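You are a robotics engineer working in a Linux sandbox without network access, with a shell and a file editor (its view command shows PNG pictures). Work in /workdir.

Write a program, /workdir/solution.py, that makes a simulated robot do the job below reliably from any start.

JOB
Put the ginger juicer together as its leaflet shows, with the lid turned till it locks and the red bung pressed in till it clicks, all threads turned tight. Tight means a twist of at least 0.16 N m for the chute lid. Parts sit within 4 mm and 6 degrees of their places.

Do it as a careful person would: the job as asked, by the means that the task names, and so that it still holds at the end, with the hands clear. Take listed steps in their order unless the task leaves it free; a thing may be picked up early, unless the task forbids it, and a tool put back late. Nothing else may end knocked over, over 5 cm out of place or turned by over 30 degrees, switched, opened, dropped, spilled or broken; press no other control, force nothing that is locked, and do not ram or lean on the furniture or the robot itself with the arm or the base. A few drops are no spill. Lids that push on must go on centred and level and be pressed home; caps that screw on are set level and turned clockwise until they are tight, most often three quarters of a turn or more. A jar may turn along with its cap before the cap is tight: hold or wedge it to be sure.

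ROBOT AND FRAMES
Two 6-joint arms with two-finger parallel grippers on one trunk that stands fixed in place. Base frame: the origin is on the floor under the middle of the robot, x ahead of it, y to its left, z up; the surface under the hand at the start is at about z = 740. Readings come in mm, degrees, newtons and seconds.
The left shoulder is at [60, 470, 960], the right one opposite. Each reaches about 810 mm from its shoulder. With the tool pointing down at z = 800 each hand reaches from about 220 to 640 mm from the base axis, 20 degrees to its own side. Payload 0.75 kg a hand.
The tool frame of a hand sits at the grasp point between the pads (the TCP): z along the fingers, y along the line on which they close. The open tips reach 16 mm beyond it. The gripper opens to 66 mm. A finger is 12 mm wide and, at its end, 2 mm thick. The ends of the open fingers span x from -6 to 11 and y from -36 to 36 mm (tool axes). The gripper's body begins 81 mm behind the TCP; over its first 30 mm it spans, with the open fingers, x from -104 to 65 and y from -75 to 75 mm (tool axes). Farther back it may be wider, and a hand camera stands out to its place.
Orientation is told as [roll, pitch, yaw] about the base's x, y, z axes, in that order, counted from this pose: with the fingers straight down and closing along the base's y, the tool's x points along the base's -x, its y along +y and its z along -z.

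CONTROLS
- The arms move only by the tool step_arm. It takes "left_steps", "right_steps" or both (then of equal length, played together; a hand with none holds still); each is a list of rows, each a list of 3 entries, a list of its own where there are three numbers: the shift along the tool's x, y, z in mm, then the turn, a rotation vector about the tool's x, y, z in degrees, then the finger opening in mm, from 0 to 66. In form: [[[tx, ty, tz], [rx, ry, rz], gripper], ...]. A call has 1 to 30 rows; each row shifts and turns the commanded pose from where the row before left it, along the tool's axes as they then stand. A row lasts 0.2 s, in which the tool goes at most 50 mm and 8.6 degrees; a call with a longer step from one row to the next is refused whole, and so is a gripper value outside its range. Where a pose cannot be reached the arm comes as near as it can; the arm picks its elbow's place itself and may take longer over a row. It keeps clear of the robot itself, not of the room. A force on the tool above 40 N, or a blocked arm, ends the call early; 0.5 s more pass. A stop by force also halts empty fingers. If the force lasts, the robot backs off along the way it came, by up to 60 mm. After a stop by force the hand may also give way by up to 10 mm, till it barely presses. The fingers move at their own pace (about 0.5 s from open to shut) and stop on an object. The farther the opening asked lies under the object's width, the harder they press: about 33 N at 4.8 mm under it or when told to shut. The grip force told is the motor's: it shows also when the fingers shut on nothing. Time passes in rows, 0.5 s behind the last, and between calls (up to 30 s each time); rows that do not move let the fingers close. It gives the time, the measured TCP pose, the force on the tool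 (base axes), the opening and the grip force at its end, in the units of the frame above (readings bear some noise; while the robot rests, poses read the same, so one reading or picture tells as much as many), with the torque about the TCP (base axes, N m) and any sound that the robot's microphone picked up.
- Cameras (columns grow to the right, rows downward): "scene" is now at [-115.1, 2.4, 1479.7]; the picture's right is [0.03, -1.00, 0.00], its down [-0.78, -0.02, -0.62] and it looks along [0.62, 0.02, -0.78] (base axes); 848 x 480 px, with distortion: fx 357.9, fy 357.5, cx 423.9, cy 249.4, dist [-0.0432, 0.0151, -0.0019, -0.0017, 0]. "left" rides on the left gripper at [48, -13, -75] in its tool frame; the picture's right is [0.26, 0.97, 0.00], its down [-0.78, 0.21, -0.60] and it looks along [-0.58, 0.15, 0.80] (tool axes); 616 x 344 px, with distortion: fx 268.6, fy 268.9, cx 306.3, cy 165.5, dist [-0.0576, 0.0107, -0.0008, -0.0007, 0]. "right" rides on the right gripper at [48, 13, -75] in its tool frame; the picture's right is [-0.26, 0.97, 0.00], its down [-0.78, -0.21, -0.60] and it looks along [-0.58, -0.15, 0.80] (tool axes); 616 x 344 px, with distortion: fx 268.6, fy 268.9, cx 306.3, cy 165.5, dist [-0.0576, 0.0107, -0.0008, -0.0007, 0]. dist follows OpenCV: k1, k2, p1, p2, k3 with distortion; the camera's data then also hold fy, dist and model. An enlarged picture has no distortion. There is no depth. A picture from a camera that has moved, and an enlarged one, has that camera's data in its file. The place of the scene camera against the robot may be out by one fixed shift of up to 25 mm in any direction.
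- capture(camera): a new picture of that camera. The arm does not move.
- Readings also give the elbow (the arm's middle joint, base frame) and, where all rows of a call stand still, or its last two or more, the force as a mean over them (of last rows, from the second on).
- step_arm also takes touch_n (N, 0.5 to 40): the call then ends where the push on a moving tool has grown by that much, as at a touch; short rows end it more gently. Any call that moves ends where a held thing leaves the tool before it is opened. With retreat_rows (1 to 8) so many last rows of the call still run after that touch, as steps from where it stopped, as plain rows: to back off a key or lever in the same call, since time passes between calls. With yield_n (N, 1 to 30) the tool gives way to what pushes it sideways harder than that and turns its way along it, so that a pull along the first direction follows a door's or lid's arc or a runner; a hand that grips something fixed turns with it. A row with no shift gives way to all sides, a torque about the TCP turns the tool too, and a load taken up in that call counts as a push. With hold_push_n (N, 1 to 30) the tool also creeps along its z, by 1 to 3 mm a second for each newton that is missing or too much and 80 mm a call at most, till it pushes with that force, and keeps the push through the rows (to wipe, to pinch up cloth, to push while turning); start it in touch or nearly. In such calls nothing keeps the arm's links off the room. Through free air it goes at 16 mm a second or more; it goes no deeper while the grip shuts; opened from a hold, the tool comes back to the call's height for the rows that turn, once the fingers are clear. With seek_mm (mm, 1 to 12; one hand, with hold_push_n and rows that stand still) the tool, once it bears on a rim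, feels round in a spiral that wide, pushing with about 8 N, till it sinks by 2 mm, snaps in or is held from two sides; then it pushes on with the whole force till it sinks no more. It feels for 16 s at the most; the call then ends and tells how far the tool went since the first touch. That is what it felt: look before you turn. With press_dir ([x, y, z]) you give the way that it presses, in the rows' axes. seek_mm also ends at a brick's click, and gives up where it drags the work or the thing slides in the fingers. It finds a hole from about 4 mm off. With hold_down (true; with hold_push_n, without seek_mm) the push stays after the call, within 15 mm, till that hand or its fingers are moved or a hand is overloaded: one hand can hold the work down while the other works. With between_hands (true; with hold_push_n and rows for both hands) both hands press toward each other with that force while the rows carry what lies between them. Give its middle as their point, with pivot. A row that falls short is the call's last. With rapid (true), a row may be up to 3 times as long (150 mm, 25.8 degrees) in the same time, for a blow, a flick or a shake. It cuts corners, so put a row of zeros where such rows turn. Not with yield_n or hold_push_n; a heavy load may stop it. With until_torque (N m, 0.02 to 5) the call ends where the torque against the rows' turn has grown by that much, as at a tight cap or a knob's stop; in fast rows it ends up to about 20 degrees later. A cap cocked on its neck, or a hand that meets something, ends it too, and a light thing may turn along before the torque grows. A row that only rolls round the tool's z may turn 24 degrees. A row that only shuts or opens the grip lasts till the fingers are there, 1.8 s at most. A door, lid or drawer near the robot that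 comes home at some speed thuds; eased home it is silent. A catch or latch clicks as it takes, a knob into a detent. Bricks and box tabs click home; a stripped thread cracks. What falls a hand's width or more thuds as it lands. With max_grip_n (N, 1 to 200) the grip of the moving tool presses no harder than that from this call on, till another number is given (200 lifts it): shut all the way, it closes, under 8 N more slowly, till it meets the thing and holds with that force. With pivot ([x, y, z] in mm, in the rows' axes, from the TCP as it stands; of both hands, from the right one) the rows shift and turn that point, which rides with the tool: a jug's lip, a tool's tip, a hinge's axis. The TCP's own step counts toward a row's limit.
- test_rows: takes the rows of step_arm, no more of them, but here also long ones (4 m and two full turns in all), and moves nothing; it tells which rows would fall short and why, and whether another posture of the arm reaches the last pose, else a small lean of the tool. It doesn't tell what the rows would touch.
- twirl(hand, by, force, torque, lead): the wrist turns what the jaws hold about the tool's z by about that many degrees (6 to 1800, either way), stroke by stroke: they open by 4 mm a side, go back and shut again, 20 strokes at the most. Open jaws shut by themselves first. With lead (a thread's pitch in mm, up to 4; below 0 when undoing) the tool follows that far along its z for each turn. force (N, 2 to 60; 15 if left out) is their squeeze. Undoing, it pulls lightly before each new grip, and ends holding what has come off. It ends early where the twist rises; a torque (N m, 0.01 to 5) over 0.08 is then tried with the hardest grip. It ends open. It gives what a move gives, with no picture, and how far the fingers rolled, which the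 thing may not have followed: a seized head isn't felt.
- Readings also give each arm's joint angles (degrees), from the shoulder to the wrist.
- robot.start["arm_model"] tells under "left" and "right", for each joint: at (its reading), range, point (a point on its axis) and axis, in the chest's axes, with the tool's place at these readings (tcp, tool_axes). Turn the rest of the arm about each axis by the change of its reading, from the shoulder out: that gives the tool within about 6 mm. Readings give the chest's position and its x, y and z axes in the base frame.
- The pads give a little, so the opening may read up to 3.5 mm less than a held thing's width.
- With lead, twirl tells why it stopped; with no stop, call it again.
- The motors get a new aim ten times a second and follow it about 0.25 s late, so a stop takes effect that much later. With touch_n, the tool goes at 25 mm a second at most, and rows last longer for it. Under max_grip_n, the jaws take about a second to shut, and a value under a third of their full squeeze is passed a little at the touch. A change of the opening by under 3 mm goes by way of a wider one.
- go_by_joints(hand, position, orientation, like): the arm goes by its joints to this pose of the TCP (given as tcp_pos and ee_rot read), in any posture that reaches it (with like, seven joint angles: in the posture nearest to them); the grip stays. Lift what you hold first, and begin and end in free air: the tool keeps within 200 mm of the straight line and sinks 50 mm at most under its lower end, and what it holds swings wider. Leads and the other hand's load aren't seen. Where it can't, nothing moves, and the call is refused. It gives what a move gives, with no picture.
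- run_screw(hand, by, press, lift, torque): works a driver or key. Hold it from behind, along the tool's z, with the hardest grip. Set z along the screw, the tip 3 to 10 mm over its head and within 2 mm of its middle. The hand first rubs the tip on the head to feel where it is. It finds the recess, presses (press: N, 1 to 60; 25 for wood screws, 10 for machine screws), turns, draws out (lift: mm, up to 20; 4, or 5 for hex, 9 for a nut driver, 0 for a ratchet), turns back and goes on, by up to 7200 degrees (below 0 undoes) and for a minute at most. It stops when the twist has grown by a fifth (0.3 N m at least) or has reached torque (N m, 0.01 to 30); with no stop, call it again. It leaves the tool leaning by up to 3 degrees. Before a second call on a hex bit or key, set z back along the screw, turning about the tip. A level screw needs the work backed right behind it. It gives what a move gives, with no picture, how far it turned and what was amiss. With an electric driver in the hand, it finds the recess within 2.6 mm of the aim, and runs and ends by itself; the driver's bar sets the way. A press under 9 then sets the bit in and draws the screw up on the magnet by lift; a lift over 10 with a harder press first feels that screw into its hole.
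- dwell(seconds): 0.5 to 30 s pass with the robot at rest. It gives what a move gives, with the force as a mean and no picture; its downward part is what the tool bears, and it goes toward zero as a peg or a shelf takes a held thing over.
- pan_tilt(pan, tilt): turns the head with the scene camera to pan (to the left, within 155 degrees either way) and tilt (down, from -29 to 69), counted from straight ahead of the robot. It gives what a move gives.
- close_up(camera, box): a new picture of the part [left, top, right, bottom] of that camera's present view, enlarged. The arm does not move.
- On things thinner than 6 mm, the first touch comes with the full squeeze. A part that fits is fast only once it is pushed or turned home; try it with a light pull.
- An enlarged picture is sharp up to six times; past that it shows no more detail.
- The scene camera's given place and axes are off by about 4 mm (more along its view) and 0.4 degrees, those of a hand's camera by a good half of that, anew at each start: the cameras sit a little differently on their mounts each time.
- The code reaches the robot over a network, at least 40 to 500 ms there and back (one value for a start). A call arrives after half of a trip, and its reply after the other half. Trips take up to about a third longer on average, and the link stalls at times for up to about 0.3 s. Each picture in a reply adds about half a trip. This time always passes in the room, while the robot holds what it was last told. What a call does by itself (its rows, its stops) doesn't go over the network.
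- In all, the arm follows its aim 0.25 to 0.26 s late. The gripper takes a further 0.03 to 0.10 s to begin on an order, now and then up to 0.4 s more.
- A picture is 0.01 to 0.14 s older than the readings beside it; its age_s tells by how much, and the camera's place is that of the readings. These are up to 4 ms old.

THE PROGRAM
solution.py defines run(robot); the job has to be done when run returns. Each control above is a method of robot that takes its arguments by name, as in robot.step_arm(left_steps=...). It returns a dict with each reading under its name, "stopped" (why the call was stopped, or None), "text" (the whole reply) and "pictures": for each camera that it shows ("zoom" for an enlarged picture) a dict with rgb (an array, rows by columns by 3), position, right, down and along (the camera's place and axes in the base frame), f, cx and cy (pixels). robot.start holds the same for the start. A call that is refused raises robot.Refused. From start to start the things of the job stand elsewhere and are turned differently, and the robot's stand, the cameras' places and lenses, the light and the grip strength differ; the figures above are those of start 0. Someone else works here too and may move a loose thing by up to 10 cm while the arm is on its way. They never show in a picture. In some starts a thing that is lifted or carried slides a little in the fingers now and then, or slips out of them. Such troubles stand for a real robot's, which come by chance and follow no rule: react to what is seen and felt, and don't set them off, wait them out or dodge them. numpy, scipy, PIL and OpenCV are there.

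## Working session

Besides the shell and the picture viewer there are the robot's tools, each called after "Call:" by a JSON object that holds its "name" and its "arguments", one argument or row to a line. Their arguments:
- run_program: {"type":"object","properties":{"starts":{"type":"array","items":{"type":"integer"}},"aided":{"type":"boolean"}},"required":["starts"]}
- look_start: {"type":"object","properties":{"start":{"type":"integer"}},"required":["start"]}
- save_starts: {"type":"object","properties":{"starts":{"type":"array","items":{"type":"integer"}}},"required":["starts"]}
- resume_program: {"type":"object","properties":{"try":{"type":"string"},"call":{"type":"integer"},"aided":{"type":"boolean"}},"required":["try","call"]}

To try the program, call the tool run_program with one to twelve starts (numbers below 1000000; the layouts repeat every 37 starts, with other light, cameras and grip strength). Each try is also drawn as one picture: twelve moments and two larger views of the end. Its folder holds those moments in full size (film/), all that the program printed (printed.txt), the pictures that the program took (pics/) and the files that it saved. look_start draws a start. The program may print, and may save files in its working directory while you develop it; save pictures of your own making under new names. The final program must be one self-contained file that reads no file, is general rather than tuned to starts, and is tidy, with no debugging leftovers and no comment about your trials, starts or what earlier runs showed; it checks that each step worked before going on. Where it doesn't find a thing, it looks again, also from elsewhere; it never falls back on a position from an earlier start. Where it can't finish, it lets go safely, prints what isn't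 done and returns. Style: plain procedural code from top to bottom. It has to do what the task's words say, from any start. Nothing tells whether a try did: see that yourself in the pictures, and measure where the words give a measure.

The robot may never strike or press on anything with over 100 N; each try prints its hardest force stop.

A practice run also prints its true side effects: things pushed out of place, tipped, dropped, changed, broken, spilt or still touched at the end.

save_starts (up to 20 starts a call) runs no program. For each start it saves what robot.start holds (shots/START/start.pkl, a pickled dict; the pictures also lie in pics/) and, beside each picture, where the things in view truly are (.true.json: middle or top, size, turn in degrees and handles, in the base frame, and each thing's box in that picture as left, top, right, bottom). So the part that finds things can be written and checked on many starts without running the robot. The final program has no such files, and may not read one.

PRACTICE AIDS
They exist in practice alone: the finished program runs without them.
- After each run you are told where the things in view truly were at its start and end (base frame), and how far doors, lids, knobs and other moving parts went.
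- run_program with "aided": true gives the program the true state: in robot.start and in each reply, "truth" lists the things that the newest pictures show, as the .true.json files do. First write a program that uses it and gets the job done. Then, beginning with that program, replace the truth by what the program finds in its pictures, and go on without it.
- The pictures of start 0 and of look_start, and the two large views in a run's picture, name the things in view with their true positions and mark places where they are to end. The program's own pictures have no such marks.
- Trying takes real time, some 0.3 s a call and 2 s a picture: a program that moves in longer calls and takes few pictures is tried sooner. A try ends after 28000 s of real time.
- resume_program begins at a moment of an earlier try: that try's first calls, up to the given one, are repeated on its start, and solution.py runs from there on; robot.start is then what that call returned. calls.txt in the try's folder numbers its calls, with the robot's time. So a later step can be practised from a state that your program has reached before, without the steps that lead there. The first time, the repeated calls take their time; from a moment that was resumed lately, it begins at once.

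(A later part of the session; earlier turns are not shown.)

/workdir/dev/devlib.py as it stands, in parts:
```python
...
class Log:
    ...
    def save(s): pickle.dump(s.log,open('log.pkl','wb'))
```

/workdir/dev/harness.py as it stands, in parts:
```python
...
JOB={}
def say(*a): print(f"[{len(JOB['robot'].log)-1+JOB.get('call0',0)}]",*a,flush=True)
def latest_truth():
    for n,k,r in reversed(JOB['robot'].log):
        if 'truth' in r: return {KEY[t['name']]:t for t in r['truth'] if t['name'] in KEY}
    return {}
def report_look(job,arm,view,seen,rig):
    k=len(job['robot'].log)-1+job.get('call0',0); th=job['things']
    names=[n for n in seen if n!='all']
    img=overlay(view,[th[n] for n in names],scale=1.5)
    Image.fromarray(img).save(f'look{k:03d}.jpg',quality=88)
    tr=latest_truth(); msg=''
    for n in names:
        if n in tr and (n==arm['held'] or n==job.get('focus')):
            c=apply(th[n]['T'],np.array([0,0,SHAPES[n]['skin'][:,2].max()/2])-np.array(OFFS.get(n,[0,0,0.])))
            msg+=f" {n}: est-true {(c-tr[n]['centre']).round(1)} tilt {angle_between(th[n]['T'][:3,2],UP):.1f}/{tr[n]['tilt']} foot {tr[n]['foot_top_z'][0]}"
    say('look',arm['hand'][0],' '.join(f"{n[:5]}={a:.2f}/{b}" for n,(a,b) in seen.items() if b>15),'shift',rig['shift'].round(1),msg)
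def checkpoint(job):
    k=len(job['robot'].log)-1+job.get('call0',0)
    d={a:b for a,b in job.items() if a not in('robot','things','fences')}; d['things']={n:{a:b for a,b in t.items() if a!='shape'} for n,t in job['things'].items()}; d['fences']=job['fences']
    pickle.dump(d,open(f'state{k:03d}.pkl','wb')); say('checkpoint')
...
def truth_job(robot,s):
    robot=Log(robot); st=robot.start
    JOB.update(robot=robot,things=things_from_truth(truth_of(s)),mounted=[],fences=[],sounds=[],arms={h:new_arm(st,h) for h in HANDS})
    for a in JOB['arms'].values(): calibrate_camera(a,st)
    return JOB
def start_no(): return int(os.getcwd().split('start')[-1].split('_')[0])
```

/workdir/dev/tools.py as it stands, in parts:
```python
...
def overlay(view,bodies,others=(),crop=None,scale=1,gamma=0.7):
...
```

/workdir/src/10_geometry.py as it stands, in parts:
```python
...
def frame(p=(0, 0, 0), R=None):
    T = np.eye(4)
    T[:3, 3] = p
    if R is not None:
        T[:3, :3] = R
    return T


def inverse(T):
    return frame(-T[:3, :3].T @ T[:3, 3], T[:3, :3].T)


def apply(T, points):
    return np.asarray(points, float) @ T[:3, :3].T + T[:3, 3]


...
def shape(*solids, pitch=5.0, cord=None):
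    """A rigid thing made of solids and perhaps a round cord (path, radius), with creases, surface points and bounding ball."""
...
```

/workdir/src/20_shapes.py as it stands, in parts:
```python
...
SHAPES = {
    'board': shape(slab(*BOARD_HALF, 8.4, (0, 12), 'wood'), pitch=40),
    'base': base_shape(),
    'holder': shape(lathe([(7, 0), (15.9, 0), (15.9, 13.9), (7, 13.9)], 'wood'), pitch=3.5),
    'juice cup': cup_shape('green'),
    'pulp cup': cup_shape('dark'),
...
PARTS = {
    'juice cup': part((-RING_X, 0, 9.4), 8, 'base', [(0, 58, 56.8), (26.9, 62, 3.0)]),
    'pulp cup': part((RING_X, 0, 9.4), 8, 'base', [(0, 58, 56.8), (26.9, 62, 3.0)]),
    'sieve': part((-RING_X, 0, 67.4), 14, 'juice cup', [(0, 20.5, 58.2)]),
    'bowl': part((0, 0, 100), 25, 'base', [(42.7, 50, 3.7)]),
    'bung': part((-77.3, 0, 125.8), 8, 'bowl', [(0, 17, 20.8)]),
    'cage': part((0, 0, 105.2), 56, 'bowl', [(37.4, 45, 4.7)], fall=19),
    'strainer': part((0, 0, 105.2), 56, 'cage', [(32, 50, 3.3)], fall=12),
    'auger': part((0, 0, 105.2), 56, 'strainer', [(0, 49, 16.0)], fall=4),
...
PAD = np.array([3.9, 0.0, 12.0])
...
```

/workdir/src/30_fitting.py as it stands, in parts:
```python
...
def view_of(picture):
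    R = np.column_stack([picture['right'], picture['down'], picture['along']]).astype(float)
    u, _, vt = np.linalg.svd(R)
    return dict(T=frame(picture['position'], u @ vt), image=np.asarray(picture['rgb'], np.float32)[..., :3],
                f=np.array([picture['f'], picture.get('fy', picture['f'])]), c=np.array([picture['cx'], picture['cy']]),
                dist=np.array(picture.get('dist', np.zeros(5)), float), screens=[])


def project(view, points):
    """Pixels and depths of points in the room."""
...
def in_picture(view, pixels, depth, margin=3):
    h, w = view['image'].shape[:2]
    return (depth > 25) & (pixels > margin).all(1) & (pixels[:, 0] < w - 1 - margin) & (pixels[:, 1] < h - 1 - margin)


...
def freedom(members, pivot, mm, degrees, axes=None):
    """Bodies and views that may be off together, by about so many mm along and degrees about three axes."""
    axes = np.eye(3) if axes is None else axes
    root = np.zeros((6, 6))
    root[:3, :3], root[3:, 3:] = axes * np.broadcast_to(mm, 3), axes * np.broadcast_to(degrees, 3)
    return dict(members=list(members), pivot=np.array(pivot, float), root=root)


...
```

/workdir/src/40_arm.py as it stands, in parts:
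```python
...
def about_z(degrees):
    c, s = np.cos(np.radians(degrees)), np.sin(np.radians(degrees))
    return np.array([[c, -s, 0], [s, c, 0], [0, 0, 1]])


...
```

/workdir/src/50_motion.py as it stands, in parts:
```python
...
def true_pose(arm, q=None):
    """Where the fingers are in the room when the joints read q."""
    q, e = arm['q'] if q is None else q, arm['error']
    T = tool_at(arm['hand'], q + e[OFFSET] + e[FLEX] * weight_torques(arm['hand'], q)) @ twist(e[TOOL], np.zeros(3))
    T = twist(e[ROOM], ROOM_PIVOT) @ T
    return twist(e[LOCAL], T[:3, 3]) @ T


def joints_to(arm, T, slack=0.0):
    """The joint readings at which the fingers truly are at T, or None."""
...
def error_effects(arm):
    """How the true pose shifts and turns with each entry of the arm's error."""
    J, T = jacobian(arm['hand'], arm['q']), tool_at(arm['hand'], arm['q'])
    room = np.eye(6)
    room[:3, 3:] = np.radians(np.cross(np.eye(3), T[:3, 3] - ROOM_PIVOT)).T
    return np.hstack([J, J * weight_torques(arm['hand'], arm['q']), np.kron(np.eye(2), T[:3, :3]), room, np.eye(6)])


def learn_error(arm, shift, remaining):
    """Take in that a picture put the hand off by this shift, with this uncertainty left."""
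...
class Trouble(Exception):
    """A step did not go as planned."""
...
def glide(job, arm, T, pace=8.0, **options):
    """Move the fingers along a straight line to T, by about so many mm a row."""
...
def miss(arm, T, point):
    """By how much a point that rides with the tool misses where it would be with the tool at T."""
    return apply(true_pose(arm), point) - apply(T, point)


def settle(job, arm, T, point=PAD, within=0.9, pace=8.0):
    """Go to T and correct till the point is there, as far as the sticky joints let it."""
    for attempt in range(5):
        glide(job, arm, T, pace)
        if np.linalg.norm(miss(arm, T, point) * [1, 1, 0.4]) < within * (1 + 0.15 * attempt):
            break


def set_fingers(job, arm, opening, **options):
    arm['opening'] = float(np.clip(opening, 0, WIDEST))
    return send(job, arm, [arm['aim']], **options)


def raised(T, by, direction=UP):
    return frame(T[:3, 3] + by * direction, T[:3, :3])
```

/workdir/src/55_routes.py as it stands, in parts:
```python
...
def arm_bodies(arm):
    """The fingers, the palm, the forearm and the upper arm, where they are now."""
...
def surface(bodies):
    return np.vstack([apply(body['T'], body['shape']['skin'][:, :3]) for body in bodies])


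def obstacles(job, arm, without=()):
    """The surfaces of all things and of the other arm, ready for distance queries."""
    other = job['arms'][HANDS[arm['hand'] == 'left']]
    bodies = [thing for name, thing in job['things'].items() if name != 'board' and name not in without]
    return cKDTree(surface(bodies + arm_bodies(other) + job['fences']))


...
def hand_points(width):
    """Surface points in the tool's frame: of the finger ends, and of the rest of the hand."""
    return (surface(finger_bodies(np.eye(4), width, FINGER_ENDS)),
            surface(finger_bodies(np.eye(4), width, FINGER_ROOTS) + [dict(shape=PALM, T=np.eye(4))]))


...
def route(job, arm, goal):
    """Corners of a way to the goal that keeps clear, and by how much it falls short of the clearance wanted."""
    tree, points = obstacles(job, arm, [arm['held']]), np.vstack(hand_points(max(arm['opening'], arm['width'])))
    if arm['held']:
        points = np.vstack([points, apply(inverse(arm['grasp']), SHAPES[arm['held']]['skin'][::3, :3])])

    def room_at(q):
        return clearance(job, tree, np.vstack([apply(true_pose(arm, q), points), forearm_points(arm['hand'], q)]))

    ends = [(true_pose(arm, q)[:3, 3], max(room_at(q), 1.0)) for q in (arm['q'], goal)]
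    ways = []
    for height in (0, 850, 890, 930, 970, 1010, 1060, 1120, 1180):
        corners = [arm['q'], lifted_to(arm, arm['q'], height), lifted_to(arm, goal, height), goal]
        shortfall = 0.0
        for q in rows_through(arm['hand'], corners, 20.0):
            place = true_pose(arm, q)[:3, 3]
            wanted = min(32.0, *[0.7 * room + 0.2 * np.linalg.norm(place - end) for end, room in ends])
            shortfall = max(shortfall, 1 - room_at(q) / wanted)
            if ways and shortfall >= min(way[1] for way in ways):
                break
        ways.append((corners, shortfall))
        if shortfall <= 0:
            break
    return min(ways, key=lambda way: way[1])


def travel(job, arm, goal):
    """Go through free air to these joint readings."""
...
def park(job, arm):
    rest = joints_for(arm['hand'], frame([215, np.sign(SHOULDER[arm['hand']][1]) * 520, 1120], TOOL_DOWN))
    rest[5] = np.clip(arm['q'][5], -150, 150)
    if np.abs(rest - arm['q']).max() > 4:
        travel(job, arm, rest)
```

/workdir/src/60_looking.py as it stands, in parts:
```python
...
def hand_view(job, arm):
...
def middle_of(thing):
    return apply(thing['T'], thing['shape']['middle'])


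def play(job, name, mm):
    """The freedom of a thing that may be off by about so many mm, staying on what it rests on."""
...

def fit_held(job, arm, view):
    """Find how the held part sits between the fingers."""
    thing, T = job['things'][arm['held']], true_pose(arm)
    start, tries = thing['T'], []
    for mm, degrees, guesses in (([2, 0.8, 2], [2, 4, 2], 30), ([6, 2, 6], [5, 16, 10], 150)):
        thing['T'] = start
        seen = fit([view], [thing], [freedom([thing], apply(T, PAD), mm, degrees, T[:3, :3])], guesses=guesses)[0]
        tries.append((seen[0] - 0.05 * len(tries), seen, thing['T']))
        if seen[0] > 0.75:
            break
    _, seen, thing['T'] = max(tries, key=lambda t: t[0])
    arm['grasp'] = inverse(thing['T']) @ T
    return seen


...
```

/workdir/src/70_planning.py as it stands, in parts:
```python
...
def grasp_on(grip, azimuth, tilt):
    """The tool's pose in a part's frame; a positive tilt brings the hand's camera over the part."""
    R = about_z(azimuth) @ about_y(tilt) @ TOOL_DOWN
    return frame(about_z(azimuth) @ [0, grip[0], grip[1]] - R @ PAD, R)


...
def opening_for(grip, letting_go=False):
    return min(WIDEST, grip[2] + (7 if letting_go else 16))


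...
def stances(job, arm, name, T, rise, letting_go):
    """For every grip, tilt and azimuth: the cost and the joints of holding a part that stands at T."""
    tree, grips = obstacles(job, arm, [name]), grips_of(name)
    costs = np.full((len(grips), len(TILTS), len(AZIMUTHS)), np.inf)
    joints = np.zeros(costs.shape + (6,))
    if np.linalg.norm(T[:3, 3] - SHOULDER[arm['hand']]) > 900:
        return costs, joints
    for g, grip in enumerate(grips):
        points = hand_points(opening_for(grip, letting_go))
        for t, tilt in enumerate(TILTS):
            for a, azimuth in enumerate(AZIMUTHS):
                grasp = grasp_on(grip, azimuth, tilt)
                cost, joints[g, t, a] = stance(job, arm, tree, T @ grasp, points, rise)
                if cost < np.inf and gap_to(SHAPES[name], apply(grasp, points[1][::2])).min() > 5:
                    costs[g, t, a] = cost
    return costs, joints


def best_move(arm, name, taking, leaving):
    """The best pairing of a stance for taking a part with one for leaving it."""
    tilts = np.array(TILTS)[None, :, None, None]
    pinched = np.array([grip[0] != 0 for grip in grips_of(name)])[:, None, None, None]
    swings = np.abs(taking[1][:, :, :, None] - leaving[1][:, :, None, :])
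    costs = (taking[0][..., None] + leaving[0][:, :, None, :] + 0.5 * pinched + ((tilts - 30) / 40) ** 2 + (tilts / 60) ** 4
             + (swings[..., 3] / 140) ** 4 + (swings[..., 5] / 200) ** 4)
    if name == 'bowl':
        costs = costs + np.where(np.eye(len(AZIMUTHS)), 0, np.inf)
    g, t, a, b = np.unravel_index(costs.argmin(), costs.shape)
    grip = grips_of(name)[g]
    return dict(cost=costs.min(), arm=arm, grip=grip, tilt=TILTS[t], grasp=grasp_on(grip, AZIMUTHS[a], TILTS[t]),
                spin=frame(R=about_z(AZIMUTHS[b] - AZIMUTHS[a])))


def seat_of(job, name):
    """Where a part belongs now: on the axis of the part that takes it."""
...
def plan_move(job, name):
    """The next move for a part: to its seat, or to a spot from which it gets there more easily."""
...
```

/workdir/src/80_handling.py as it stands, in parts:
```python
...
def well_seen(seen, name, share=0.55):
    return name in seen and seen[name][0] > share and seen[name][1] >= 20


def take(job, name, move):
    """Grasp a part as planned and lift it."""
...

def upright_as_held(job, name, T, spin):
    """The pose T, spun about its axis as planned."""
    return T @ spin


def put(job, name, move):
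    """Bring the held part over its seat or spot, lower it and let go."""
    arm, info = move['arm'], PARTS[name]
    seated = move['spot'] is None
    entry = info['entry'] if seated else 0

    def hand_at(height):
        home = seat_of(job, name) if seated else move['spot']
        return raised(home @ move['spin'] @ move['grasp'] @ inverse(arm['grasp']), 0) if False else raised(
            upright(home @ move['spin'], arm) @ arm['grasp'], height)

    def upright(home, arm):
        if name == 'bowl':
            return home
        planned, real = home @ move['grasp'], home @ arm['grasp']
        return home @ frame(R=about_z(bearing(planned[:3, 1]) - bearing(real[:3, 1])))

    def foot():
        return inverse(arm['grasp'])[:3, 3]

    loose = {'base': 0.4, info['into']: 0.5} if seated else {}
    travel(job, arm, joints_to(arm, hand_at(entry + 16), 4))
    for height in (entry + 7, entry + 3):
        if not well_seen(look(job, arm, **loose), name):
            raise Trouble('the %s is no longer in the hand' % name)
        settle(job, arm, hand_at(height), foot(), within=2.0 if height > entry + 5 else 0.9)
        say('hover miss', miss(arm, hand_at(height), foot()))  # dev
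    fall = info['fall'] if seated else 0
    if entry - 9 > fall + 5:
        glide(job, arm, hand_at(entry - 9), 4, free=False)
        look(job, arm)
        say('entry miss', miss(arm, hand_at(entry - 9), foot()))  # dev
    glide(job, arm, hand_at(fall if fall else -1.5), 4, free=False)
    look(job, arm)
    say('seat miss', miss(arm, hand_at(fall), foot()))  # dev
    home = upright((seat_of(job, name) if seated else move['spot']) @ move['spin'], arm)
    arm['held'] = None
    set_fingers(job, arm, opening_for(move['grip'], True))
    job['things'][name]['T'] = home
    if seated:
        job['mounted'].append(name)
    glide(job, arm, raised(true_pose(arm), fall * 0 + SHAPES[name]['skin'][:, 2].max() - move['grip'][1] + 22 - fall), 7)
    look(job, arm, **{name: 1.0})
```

```bash
cd /workdir; cut -c1-250 runs/012_start0/printed.txt | head -60; ls runs/012_start0
```

```text
[1] look l base=0.85/560 pulp =0.91/34 cage=0.77/458 auger=0.81/216 pushe=0.83/150 board=0.96/77 all=0.82/1495 shift [ 0.6  5.1 -0.2  1.   1.9  1.6] 
[2] look l base=0.86/563 pulp =0.88/34 cage=0.77/458 auger=0.79/216 pushe=0.79/147 board=0.99/76 all=0.82/1500 shift [ 0.1 -0.   0.1  0.   0.  -0. ] 
[3] look r base=0.75/218 sieve=0.87/178 pulp =0.61/196 strai=0.70/254 hoppe=0.96/223 pushe=0.81/135 bung=0.84/79 lid=0.89/55 holde=0.76/41 board=0.69/65 all=0.78/1444 shift [-4.3  1.4  2.2  2.7  2.4  0.8] 
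[4] look r base=0.75/218 sieve=0.89/178 pulp =0.60/196 strai=0.72/254 hoppe=0.94/223 pushe=0.84/135 bung=0.80/79 lid=0.91/55 holde=0.63/41 board=0.75/65 all=0.78/1444 shift [ 0.  -0.1 -0.   0.   0.   0. ] 
[6] checkpoint
[6] PLAN pulp cup right (0, 58, 56.8) 22 0.1995216680710468 False
[9] look r base=0.67/21 sieve=0.84/184 pulp =0.84/166 strai=0.89/97 hoppe=0.84/225 lid=0.81/59 all=0.84/759 shift [ 0.4 -4.4 -1.2  1.5  1.6 -0.6]  pulp cup: est-true [ 0.3 -0.5  0. ] tilt 0.0/0 foot 752.0
[12] look r sieve=0.86/184 pulp =0.89/166 strai=0.97/36 hoppe=0.81/190 lid=0.50/32 all=0.84/625 shift [-0.2 -0.2 -0.  -0.1  0.  -0. ]  pulp cup: est-true [ 0.1 -0.4  0. ] tilt 0.0/0 foot 752.0
[15] take miss [-0.64 -1.45  0.2 ]
[16] width 53.9
[18] look r pulp =0.84/158 sieve=0.84/147 strai=1.00/41 hoppe=0.80/161 lid=0.68/37 all=0.82/403 shift [-0.  -0.2  0.   0.   0.  -0. ]  pulp cup: est-true [0.3 0.1 0.1] tilt 0.7/1 foot 778.0
[21] look r pulp =0.88/158 base=0.94/34 auger=0.74/161 pushe=0.89/36 all=0.78/244 shift [ 3.7  1.7  0.  -0.3  0.3  0.1]  pulp cup: est-true [ 0.5 -0.1  0.2] tilt 0.3/1 foot 787.0
[22] hover miss [ 0.81 -0.2   1.87]
[23] look r pulp =0.87/158 base=0.93/27 auger=0.70/97 pushe=0.91/44 all=0.77/181 shift [ 0.3 -0.2  0.   0.1  0.2 -0. ]  pulp cup: est-true [-0.   0.3  0.1] tilt 0.3/1 foot 777.0
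[26] hover miss [ 0.73 -0.59  1.75]
[28] look r pulp =0.91/158 base=0.90/29 auger=0.65/55 pushe=0.73/30 all=0.76/127 shift [-0.1 -0.3  0.1  0.   0.1  0.2]  pulp cup: est-true [-0.4 -0.4  1. ] tilt 0.4/1 foot 762.0
[28] seat miss [ 0.8  -0.71  1.56]
[31] look r base=0.89/47 pulp =0.90/166 auger=0.67/133 pushe=0.89/53 board=0.83/18 all=0.82/417 shift [ 0.2  0.1 -0.3 -0.1  0.  -0.1]  pulp cup: est-true [-0.2  0.1  0.2] tilt 0.3/0 foot 762.0
[31] checkpoint
[31] PLAN juice cup right (-26.9, 62, 3.0) 37 3.4594710126984163 True
[33] look r juice=0.97/86 all=0.97/93 shift [ 0.6 -0.8  0.2 -0.2 -0.2  0.2]  juice cup: est-true [1.8 0.9 0. ] tilt 0.0/0 foot 752.0
[35] look r juice=0.95/94 all=0.95/98 shift [-0.1 -0.1 -0.5  0.1  0.2  0.1]  juice cup: est-true [1.8 0.8 0. ] tilt 0.0/0 foot 752.0
[38] take miss [ 1.12 -0.86  2.23]
[39] width 6.4
[41] look r juice=0.98/81 shift [0. 0. 0. 0. 0. 0.]  juice cup: est-true [1.4 0.8 0.2] tilt 2.9/3 foot 769.0
[44] look r juice=1.00/80 cage=0.85/27 auger=0.76/189 all=0.79/238 shift [ 0.2 -1.5  1.3 -0.   0.1 -0.2]  juice cup: est-true [-0.2 -0.9  2.1] tilt 0.7/1 foot 768.0
[45] hover miss [ 1.21 -0.88  1.96]
[46] look r juice=1.00/80 auger=0.70/149 all=0.73/169 shift [-0.  -0.1  0.2 -0.2 -0.   0. ]  juice cup: est-true [ 0.1 -1.3  2.1] tilt 0.3/0 foot 759.0
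[48] hover miss [ 0.3  -0.09  1.09]
[50] look r juice=0.99/80 auger=0.68/133 all=0.72/155 shift [-0.2 -0.1  0.6 -0.2  0.   0. ]  juice cup: est-true [-0.3 -1.2  2.3] tilt 0.6/1 foot 752.0
[50] seat miss [0.88 1.41 2.29]
[53] look r juice=0.99/81 cage=0.72/25 auger=0.71/203 all=0.80/334 shift [-0.  -0.1 -0.8  0.3  0.  -0.2]  juice cup: est-true [ 0.1 -1.   0. ] tilt 0.0/0 foot 752.0
[53] checkpoint
[53] PLAN juice cup left (-26.9, 62, 3.0) 44 3.156520434813466 False
[57] look l base=0.84/219 juice=0.94/120 pulp =0.96/133 all=0.90/478 shift [ 2.  -1.9  1.8 -0.2  0.2  0.3]  juice cup: est-true [ 0. -1.  0.] tilt 0.0/0 foot 752.0
[60] look l base=0.83/178 juice=0.96/128 pulp =0.95/78 all=0.90/388 shift [ 0.1 -0.1 -0.  -0.1  0.   0.1]  juice cup: est-true [-0.2 -0.9  0. ] tilt 0.0/0 foot 752.0
[63] take miss [ 1.63 -1.81  4.53]
[64] width 5.9
[66] look l juice=0.82/72 base=0.86/201 pulp =0.94/89 all=0.88/294 shift [-0.2  0.1  0.2 -0.1  0.   0. ]  juice cup: est-true [ 0.4  1.9 -2.6] tilt 3.9/4 foot 772.0
[69] look l juice=0.86/69 base=0.85/248 sieve=0.66/47 strai=0.92/155 pushe=0.88/65 all=0.86/533 shift [-0.3 -0.3  0.7  0.3  0.  -0.2]  juice cup: est-true [-0.9  1.3 -1. ] tilt 1.9/8 foot 783.0
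[70] hover miss [0.54 1.28 0.45]
[71] look l juice=0.94/70 base=0.88/186 sieve=0.63/19 strai=0.93/126 pushe=0.97/65 all=0.90/403 shift [ 0.3 -0.1  0.3  0.   0.  -0. ]  juice cup: est-true [ 0.9 -0.2  0.8] tilt 7.2/7 foot 774.0
[72] hover miss [-0.47  0.36  0.18]
[74] look l juice=0.91/69 base=0.76/148 strai=0.92/63 pushe=0.96/56 all=0.84/272 shift [ 0.1 -0.  -0.2  0.2  0.1 -0.1]  juice cup: est-true [0.5 0.1 0.8] tilt 0.1/0 foot 762.0
[74] seat miss [ 1.64 -0.56  1.36]
[77] look l base=0.76/274 juice=0.99/90 strai=0.92/103 pushe=0.96/73 all=0.86/546 shift [-0.3 -0.  -0.2  0.   0.   0. ]  juice cup: est-true [-0.2  0.3 -0.1] tilt 0.2/0 foot 762.0
[77] checkpoint
[77] PLAN sieve right (0, 20.5, 58.2) 12 5.259295323716183 True
[80] look r sieve=0.97/157 pushe=1.00/17 all=0.95/185 shift [ 0.7  0.8 -0.7  0.1 -0.2  0.1]  sieve: est-true [ 0.8 -1.3  0.1] tilt 0.0/0 foot 752.0
[82] look r sieve=0.94/157 all=0.95/166 shift [ 0.1  0.3 -0.1  0.  -0.   0. ]  sieve: est-true [ 0.8 -1.3  0.1] tilt 0.0/0 foot 752.0
[84] take miss [-0.75 -0.21 -0.41]
[85] width 57.2
[87] look r sieve=0.93/148 all=1.00/18 shift [ 0.2 -0.1 -0.1 -0.  -0.  -0. ]  sieve: est-true [ 0.4 -1.  -0. ] tilt 0.3/0 foot 782.0
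[89] look r sieve=0.96/148 base=0.83/69 pulp =0.78/18 hoppe=0.93/45 all=0.86/140 shift [-0.8 -0.1 -0.9  0.2  0.5 -0.1]  sieve: est-true [-0.1 -0.8 -0.5] tilt 0.5/1 foot 769.0
[91] hover miss [0.46 1.24 0.87]
[92] look r sieve=0.97/148 base=0.84/67 hoppe=0.94/47 all=0.83/136 shift [-0.3 -0.1 -0.1  0.1  0.1  0. ]  sieve: est-true [ 0.  -0.7 -0.5] tilt 0.3/0 foot 759.0
[93] hover miss [ 0.24 -0.4  -0.03]
[95] look r sieve=0.99/148 base=0.80/66 hoppe=0.98/43 all=0.84/129 shift [ 0.1 -0.2 -0.   0.  -0.  -0. ]  sieve: est-true [-0.8 -0.2  0. ] tilt 0.4/0 foot 752.0
[95] seat miss [ 0.86 -0.02 -0.05]
[98] look r base=0.82/68 sieve=0.96/157 pulp =0.74/19 hoppe=0.88/77 all=0.90/330 shift [-0.1 -0.   0.   0.   0.  -0. ]  sieve: est-true [-0.6 -0.1  0. ] tilt 0.0/0 foot 752.0
calls.txt
film
film.png
log.pkl
look001.jpg
look002.jpg
look003.jpg
look004.jpg
look009.jpg
look012.jpg
look018.jpg
look021.jpg
look023.jpg
look028.jpg
look031.jpg
look033.jpg
look035.jpg
look041.jpg
look044.jpg
look046.jpg
look050.jpg
look053.jpg
look057.jpg
look060.jpg
look066.jpg
look069.jpg
look071.jpg
look074.jpg
look077.jpg
look080.jpg
look082.jpg
look087.jpg
look089.jpg
look092.jpg
look095.jpg
look098.jpg
pics
printed.txt
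solution.py
state006.pkl
state031.pkl
state053.pkl
state077.pkl
state098.pkl
```

```bash
cd /workdir; cat > dev/looks.py <<'E'
import sys,glob,numpy as np
from PIL import Image
d=glob.glob(f'/workdir/runs/{sys.argv[1]}*')[0]
ims=[Image.open(f'{d}/look{int(k):03d}.jpg') for k in sys.argv[2:]]
w,h=ims[0].size; c=2 if len(ims)<=4 else 3; k=1 if c==2 else 2/3
w,h=int(w*k),int(h*k); M=Image.new('RGB',(w*min(c,len(ims)),h*((len(ims)+c-1)//c)))
for i,im in enumerate(ims): M.paste(im.resize((w,h),Image.LANCZOS),(i%c*w,i//c*h))
M.save('/tmp/m.png')
E
python3 dev/looks.py 012 23 41 71 92
```

```text
(no output)
```

View /tmp/m.png

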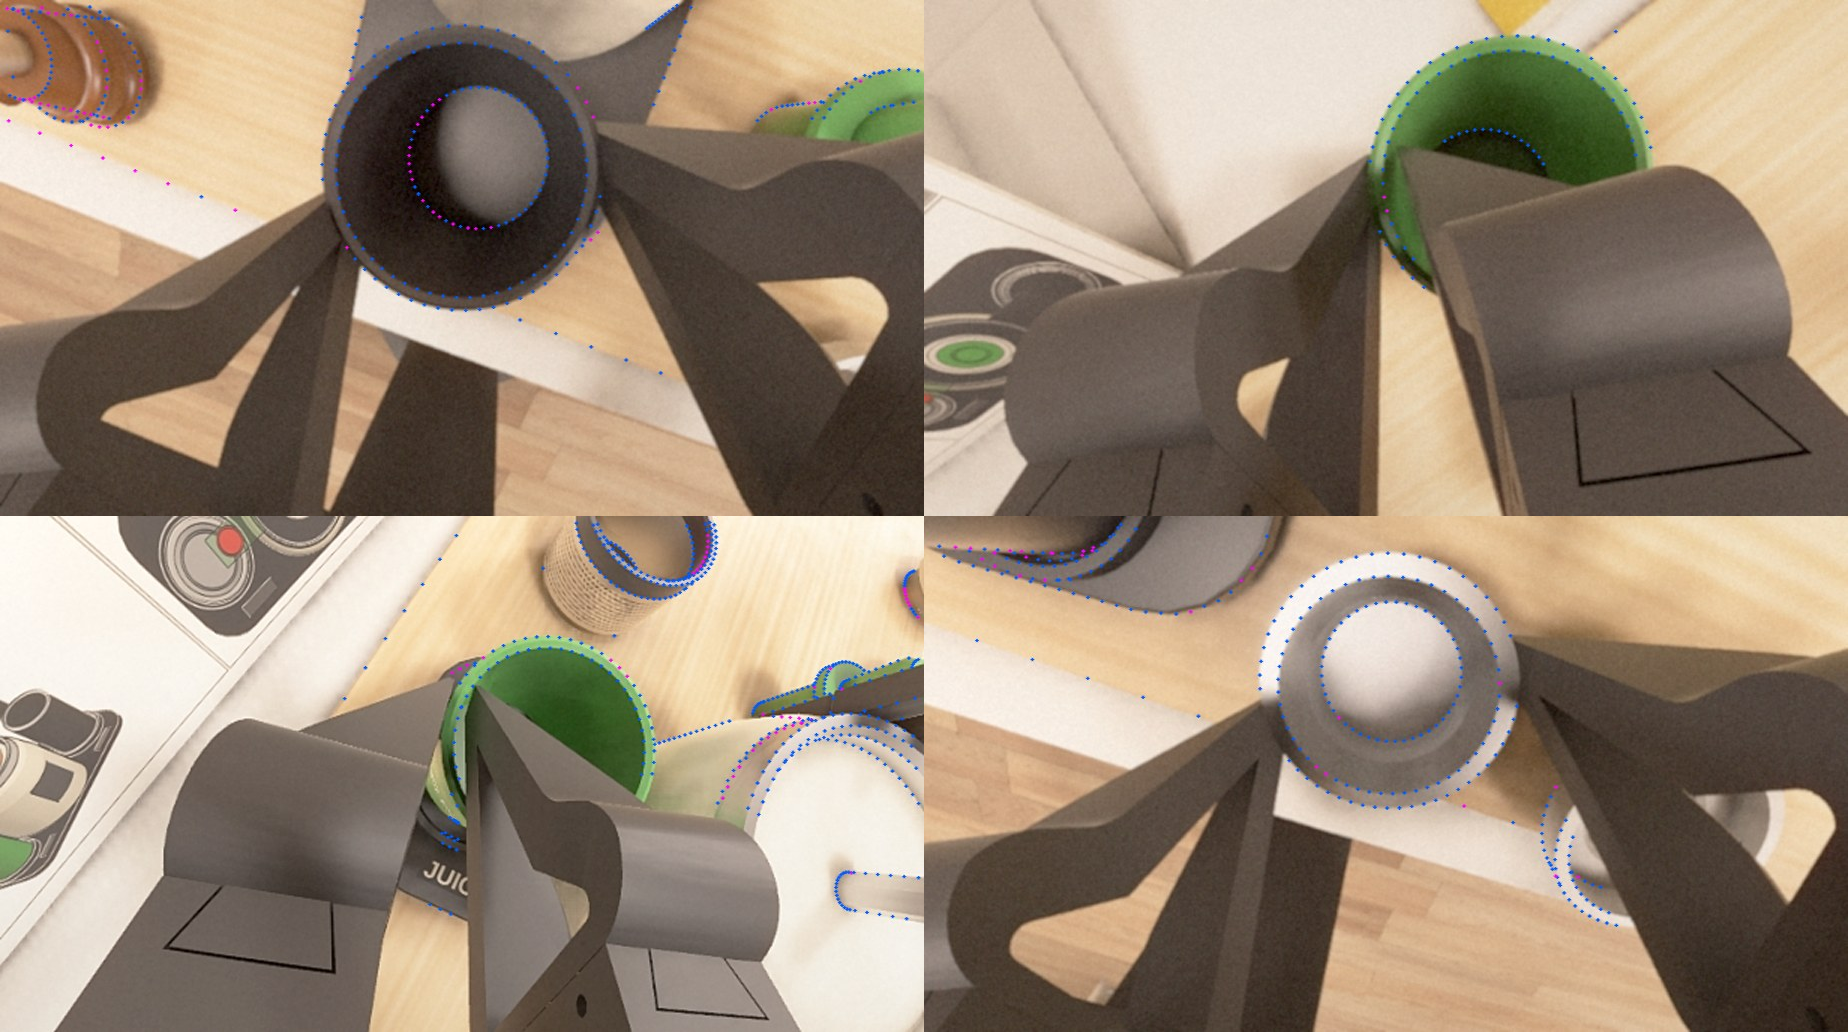

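```bash
cd /workdir; cat > /tmp/a.py <<'E'
import numpy as np
z=np.linspace(16,-25,83); s=(16-z)/41
X=np.concatenate([(-1-14.2*s)*(1-k)+(8.8+8.4*s)*k for k in np.linspace(0,1,21)]); Z=np.tile(z,21); toe=np.tile(-0.1+3.8*s,21)
for name,ri,ro in(('cup',25.4,28.4),('strainer',30.4,33.7),('cage',35,39.7),('bowl',40.9,44.6)):
  for d in (8,11,15):
    out=[]
    for t in (0,15,30,40,50,-30,-45):
        c,sn=np.cos(np.radians(t)),np.sin(np.radians(t))
        # tool x -> (-c, sn), tool z -> (-sn,-c) in (heading, up), relative to PAD
        u=-c*(X-3.9)-sn*(Z-12); h=sn*(X-3.9)-c*(Z-12); low=-h.min(); m=h<-low+d
        best=[]
        for sh in np.arange(-10,10,.5):
            uu=u[m]+sh; inner=(ri-np.sqrt(np.maximum(ri*ri-uu*uu,0))-toe[m]).max(); outer=(ro-np.sqrt(np.maximum(ro*ro-uu*uu,0))+toe[m]).min()
            best.append((inner-outer,sh))
        w,sh=min(best); out.append(f"t{t}: low{low:.1f} sh{sh:.1f} +{w:.1f}")
    print(name,d,' | '.join(out))
E
python3 /tmp/a.py
```

```text
cup 8 t0: low4.0 sh0.0 +0.7 | t15: low5.1 sh-0.5 +1.0 | t30: low5.9 sh-1.0 +1.4 | t40: low6.2 sh-2.5 +1.8 | t50: low6.3 sh-6.0 +2.9 | t-30: low5.9 sh0.0 +1.0 | t-45: low6.3 sh1.5 +1.4
cup 11 t0: low4.0 sh0.0 +0.7 | t15: low5.1 sh-1.0 +1.1 | t30: low5.9 sh-2.5 +1.9 | t40: low6.2 sh-5.0 +2.6 | t50: low6.3 sh-10.0 +5.2 | t-30: low5.9 sh1.0 +1.3 | t-45: low6.3 sh4.0 +2.2
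cup 15 t0: low4.0 sh-0.5 +0.8 | t15: low5.1 sh-2.0 +1.5 | t30: low5.9 sh-5.0 +2.7 | t40: low6.2 sh-8.5 +4.4 | t50: low6.3 sh-10.0 +21.5 | t-30: low5.9 sh3.0 +1.9 | t-45: low6.3 sh7.0 +3.4
strainer 8 t0: low4.0 sh0.0 +0.6 | t15: low5.1 sh0.0 +0.8 | t30: low5.9 sh-1.0 +1.1 | t40: low6.2 sh-2.0 +1.5 | t50: low6.3 sh-5.5 +2.2 | t-30: low5.9 sh-0.5 +0.8 | t-45: low6.3 sh1.0 +1.2
strainer 11 t0: low4.0 sh0.0 +0.6 | t15: low5.1 sh-0.5 +1.0 | t30: low5.9 sh-2.5 +1.5 | t40: low6.2 sh-4.5 +2.1 | t50: low6.3 sh-9.5 +3.8 | t-30: low5.9 sh0.5 +1.1 | t-45: low6.3 sh3.5 +1.7
strainer 15 t0: low4.0 sh0.0 +0.6 | t15: low5.1 sh-2.0 +1.2 | t30: low5.9 sh-4.5 +2.1 | t40: low6.2 sh-8.0 +3.3 | t50: low6.3 sh-10.0 +17.5 | t-30: low5.9 sh2.5 +1.5 | t-45: low6.3 sh6.5 +2.6
cage 8 t0: low4.0 sh0.0 +0.5 | t15: low5.1 sh0.0 +0.7 | t30: low5.9 sh-0.5 +0.9 | t40: low6.2 sh-2.0 +1.2 | t50: low6.3 sh-5.0 +1.8 | t-30: low5.9 sh-0.5 +0.7 | t-45: low6.3 sh1.0 +1.0
cage 11 t0: low4.0 sh0.0 +0.5 | t15: low5.1 sh-0.5 +0.8 | t30: low5.9 sh-2.0 +1.2 | t40: low6.2 sh-4.5 +1.8 | t50: low6.3 sh-9.0 +3.0 | t-30: low5.9 sh0.5 +0.9 | t-45: low6.3 sh3.0 +1.4
cage 15 t0: low4.0 sh0.0 +0.5 | t15: low5.1 sh-1.5 +1.0 | t30: low5.9 sh-4.0 +1.8 | t40: low6.2 sh-7.5 +2.6 | t50: low6.3 sh-10.0 +11.4 | t-30: low5.9 sh2.0 +1.2 | t-45: low6.3 sh6.0 +2.1
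bowl 8 t0: low4.0 sh0.0 +0.5 | t15: low5.1 sh0.5 +0.5 | t30: low5.9 sh-0.5 +0.8 | t40: low6.2 sh-1.5 +1.0 | t50: low6.3 sh-4.5 +1.4 | t-30: low5.9 sh-1.0 +0.5 | t-45: low6.3 sh0.5 +0.8
bowl 11 t0: low4.0 sh0.0 +0.5 | t15: low5.1 sh0.0 +0.6 | t30: low5.9 sh-1.5 +0.9 | t40: low6.2 sh-4.0 +1.4 | t50: low6.3 sh-8.5 +2.3 | t-30: low5.9 sh0.0 +0.7 | t-45: low6.3 sh2.5 +1.1
bowl 15 t0: low4.0 sh0.0 +0.5 | t15: low5.1 sh-1.0 +0.8 | t30: low5.9 sh-3.5 +1.4 | t40: low6.2 sh-7.0 +2.1 | t50: low6.3 sh-10.0 +8.0 | t-30: low5.9 sh1.5 +0.9 | t-45: low6.3 sh5.5 +1.7
```

```bash
cd /workdir
python3 - <<'E'
import re
def sub(path,a,b,n=1):
    s=open(path).read(); assert a in s,(path,a); open(path,'w').write(s.replace(a,b) if n==0 else s.replace(a,b,n))
sub('src/20_shapes.py',"(26.9, 62, 3.0)","(26.9, 67, 3.0)",0)
sub('src/20_shapes.py',"(42.7, 50, 3.7)","(42.7, 54.5, 3.7)")
sub('src/20_shapes.py',"(32, 50, 3.3)","(32, 50.5, 3.3)")
sub('src/55_routes.py','''def obstacles(job, arm, without=()):
    """The surfaces of all things and of the other arm, ready for distance queries."""
    other = job['arms'][HANDS[arm['hand'] == 'left']]
    bodies = [thing for name, thing in job['things'].items() if name != 'board' and name not in without]
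    return cKDTree(surface(bodies + arm_bodies(other) + job['fences']))
''','''def obstacles(job, without, more=()):
    """The surfaces of all things but one, ready for distance queries."""
    bodies = [thing for name, thing in job['things'].items() if name not in ('board', without)]
    return cKDTree(surface(bodies + job['fences'] + list(more)))


def other_arm(job, arm):
    return job['arms'][HANDS[arm['hand'] == 'left']]
''')
sub('src/55_routes.py',"    tree, points = obstacles(job, arm, [arm['held']]), np.vstack(hand_points(max(arm['opening'], arm['width'])))\n",
"    tree = obstacles(job, arm['held'], arm_bodies(other_arm(job, arm)))\n    points = np.vstack(hand_points(max(arm['opening'], arm['width'])))\n")
sub('src/70_planning.py',"obstacles(job, arm, [name])","obstacles(job, name)")
sub('src/70_planning.py','''    return frame(about_z(azimuth) @ [0, grip[0], grip[1]] - R @ PAD, R)''','''    along_wall = -(tilt + 6) ** 3 / 20000 if grip[0] else 0
    return frame(about_z(azimuth) @ [along_wall, grip[0], grip[1]] - R @ PAD, R)''')
sub('src/70_planning.py',"(7 if letting_go else 16)","(9 if letting_go else 20)")
sub('src/70_planning.py',"+ 0.5 * pinched +","+ pinched * (1.5 * name.endswith('cup') + (tilts / 48) ** 6) +")
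s=open('src/60_looking.py').read()
a=s.index('def fit_held')
s=s[:a]+'''def scene_view(job, centre, size):
    """An enlarged picture from the head's camera that spans about so many mm around a point."""
    wide = job['scene']
    pixel, depth = project(wide, centre)
    height, width = wide['image'].shape[:2]
    half = np.clip(size * wide['f'][0] / depth[0] / height, 1 / 6, 1) * np.array([width, height]) / 2
    middle = np.clip(pixel[0], half, [width, height] - half)
    view = view_of(job['robot'].close_up(camera='scene', box=np.r_[middle - half, middle + half].tolist())['pictures']['zoom'])
    view['T'] = job['scene shift'] @ view['T']
    view['screens'] = [body for arm in job['arms'].values() for body in arm_bodies(arm)]
    return view


def in_view(view, thing):
    pixels, depth = project(view, middle_of(thing))
    margin = -view['f'][0] * thing['shape']['reach'] / max(depth[0], 30)
    return bool(in_picture(view, pixels, depth, margin)[0] and depth[0] < 1.6 * view['f'][0])


def fit_held(job, arm, view):
    """Find how the held part sits between the fingers; gives the freedom that it is left with."""
    thing, T = job['things'][arm['held']], true_pose(arm)
    start, tries = thing['T'], []
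    for mm, degrees, guesses in (([1.5, 0.8, 1.5], [2, 3, 2], 40), ([5, 2, 5], [5, 14, 10], 150)):
        thing['T'] = start
        slip = freedom([thing], apply(T, PAD), mm, degrees, T[:3, :3])
        share = fit([view], [thing], [slip], guesses=guesses)[0][0]
        tries.append((share - 0.04 * len(tries), thing['T'], slip))
        if share > 0.9:
            break
    _, thing['T'], slip = max(tries, key=lambda t: t[0])
    return dict(slip, root=np.linalg.cholesky(4 * slip['doubt'] + 0.1 * np.eye(6)))


def look(job, arm, from_head=None, **loose):
    """Take a picture with the hand's camera, and one of a point from the head if asked, and correct by them the
    hand's pose, its load and the loose things (name=mm).

    Gives, for each thing in view, the share of its edges that were seen and their number.
    """
    things, views = job['things'], [hand_view(job, arm)]
    if from_head is not None:
        views.append(scene_view(job, from_head, 190))
    slips = [fit_held(job, arm, views[0])] if arm['held'] else []
    names = [name for name, thing in things.items()
             if name in ('board', 'base', arm['held']) or any(in_view(view, thing) for view in views)]
    before = {name: thing['T'] for name, thing in things.items()}
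    H = error_effects(arm)
    rig = dict(members=[views[0]] + views[0]['screens'] + [things[arm['held']] for _ in slips], pivot=true_pose(arm)[:3, 3],
               root=np.linalg.cholesky(H @ arm['doubt'] @ H.T))
    freedoms = [rig] + slips + [play(job, name, mm) for name, mm in loose.items() if name in names]
    guesses = int(np.clip(25 * np.abs(rig['root'][:3]).max() + 15 * max(loose.values(), default=0), 30, 250))
    seen = dict(zip(names, fit(views, [things[name] for name in names], freedoms, guesses=guesses)))
    standing = np.array([seen[name] for name in names if name != arm['held']])
    seen['all'] = (standing[:, 0] @ standing[:, 1] / max(standing[:, 1].sum(), 1), int(standing[:, 1].sum()))
    if seen['all'][0] > 0.45 and seen['all'][1] > 30:
        learn_error(arm, rig['shift'], rig['doubt'])
    else:
        for name, T in before.items():
            things[name]['T'] = T
    if arm['held']:
        arm['grasp'] = inverse(things[arm['held']]['T']) @ true_pose(arm)
    report_look(job, arm, views, seen, rig)  # dev
    return seen
'''
open('src/60_looking.py','w').write(s)
s=open('src/80_handling.py').read()
a=s.index('def upright_as_held')
s=s[:a]+'''def put(job, name, move):
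    """Bring the held part over its seat or spot, lower it and let go."""
    arm, info, thing = move['arm'], PARTS[name], job['things'][name]
    seated = move['spot'] is None
    entry, fall = (info['entry'], info['fall']) if seated else (0, 0)

    def home():
        return (seat_of(job, name) if seated else move['spot']) @ move['spin']

    def hand_at(height):
        return raised(home() @ arm['grasp'], height)

    def foot():
        return inverse(arm['grasp'])[:3, 3]

    loose = {'base': 0.3, info['into']: 0.4} if seated else {}
    travel(job, arm, joints_to(arm, hand_at(entry + 20), 4))
    for height in (entry + 7, entry + 3):
        if not well_seen(look(job, arm, apply(home(), entry * UP) if seated else None, **loose), name):
            raise Trouble('the %s is no longer in the hand' % name)
        settle(job, arm, hand_at(height), foot(), within=2.0 if height > entry + 5 or not seated else 0.9)
        say('hover miss', miss(arm, hand_at(height), foot()))  # dev
    if entry - 9 > fall + 5:
        glide(job, arm, hand_at(entry - 9), 4, free=False)
        look(job, arm)
        say('entry miss', miss(arm, hand_at(entry - 9), foot()))  # dev
    glide(job, arm, hand_at(fall if fall else -1.5), 4, free=False)
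    look(job, arm)
    say('seat miss', miss(arm, hand_at(fall), foot()))  # dev
    if job.get('stop') == name and seated:  # dev
        return  # dev
    arm['held'] = None
    set_fingers(job, arm, opening_for(move['grip'], True))
    thing['T'] = home()
    if seated:
        job['mounted'].append(name)
    glide(job, arm, raised(true_pose(arm), max(SHAPES[name]['skin'][:, 2].max() - move['grip'][1] - fall, 0) + 24), 7)
    look(job, arm, middle_of(thing), **{name: 1.0})
'''
open('src/80_handling.py','w').write(s)
sub('dev/harness.py',"def report_look(job,arm,view,seen,rig):","def report_look(job,arm,views,seen,rig):")
sub('dev/harness.py',"""    img=overlay(view,[th[n] for n in names],scale=1.5)
    Image.fromarray(img).save(f'look{k:03d}.jpg',quality=88)
""","""    for i,view in enumerate(views):
        img=overlay(view,[th[n] for n in names],scale=924/view['image'].shape[1])
        Image.fromarray(img[:516]).save(f'look{k-len(views)+1+i:03d}.jpg',quality=88)
""")
sub('dev/harness.py',"    for n,k,r in reversed(JOB['robot'].log):\n        if 'truth' in r: return {KEY[t['name']]:t for t in r['truth'] if t['name'] in KEY}\n    return {}",
"    return {KEY[t['name']]:t for n,k,r in JOB['robot'].log[-2:] for t in r.get('truth',[]) if t['name'] in KEY}")
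open('dev/harness.py','a').write('''def truth_scene(job):
    r=job['robot']; r.pan_tilt(pan=0,tilt=50); v=view_of(r.capture(camera='scene')['pictures']['scene']); job['scene']=v; job['scene shift']=np.eye(4); T0=v['T'].copy()
    B=list(job['things'].values())
    V=[scene_view(job,job['things']['board']['T'][:3,3]+[0,y,20],420) for y in (-220,220)]
    f=freedom([v]+V,v['T'][:3,3],12,0.5); fit([v],B,[f],guesses=200)
    f=freedom([v]+V,job['things']['board']['T'][:3,3],3,0.4); s=fit(V,B,[f],guesses=30)
    job['scene shift']=v['T']@inverse(T0); say('scene',v['T'][:3,3]-T0[:3,3],np.round([a for a,b in s],2))
def mount_all(job,names):
    for n in names:
        job['focus']=n
        while n not in job['mounted']:
            checkpoint(job)
            m=plan_move(job,n); say('PLAN',n,m['arm']['hand'],m['grip'],m['tilt'],round(m['cost'],1),'relay' if m['spot'] is not None else '')
            park(job,other_arm(job,m['arm']))
            take(job,n,m); put(job,n,m)
            if m['arm']['held']: job['move']={k:v for k,v in m.items() if k!='arm'}; checkpoint(job); return
    checkpoint(job)
''')
E
cat > solution.py <<'E'
exec(open('/workdir/dev/harness.py').read())
def run(robot):
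    job=truth_job(robot,start_no())
    try:
        for a in job['arms'].values(): look(job,a)
        for a in job['arms'].values(): park(job,a)
        truth_scene(job); job['stop']='bung'
        mount_all(job,['pulp cup','juice cup','sieve','bowl','bung'])
    finally:
        job['robot'].save(); print(job['sounds']); print('.'*1500)
E
cat > dev/pr.sh <<'E'
#!/bin/bash
# pr.sh RUN [from-call] : short view of a run's print-out
d=$(ls -d /workdir/runs/$1* | head -1)
awk -v f=${2:-0} '{n=$1; gsub(/[][]/,"",n); if (n+0>=f || $1 !~ /^\[/) print}' $d/printed.txt | grep -v '^\.\.\.\.' | sed -E 's/ (board|holde|base|juice|pulp |sieve|bowl|bung|cage|strai|auger|lid|hoppe|pushe)=0\.[7-9][0-9]\/[0-9]+//g; s/ [a-z ]{3,5}=1\.00\/[0-9]+//g; s/  +/ /g; s/\[ /[/g; s/ \]/]/g' | cut -c1-200
E
chmod +x dev/pr.sh
```

```text
(no output)
```

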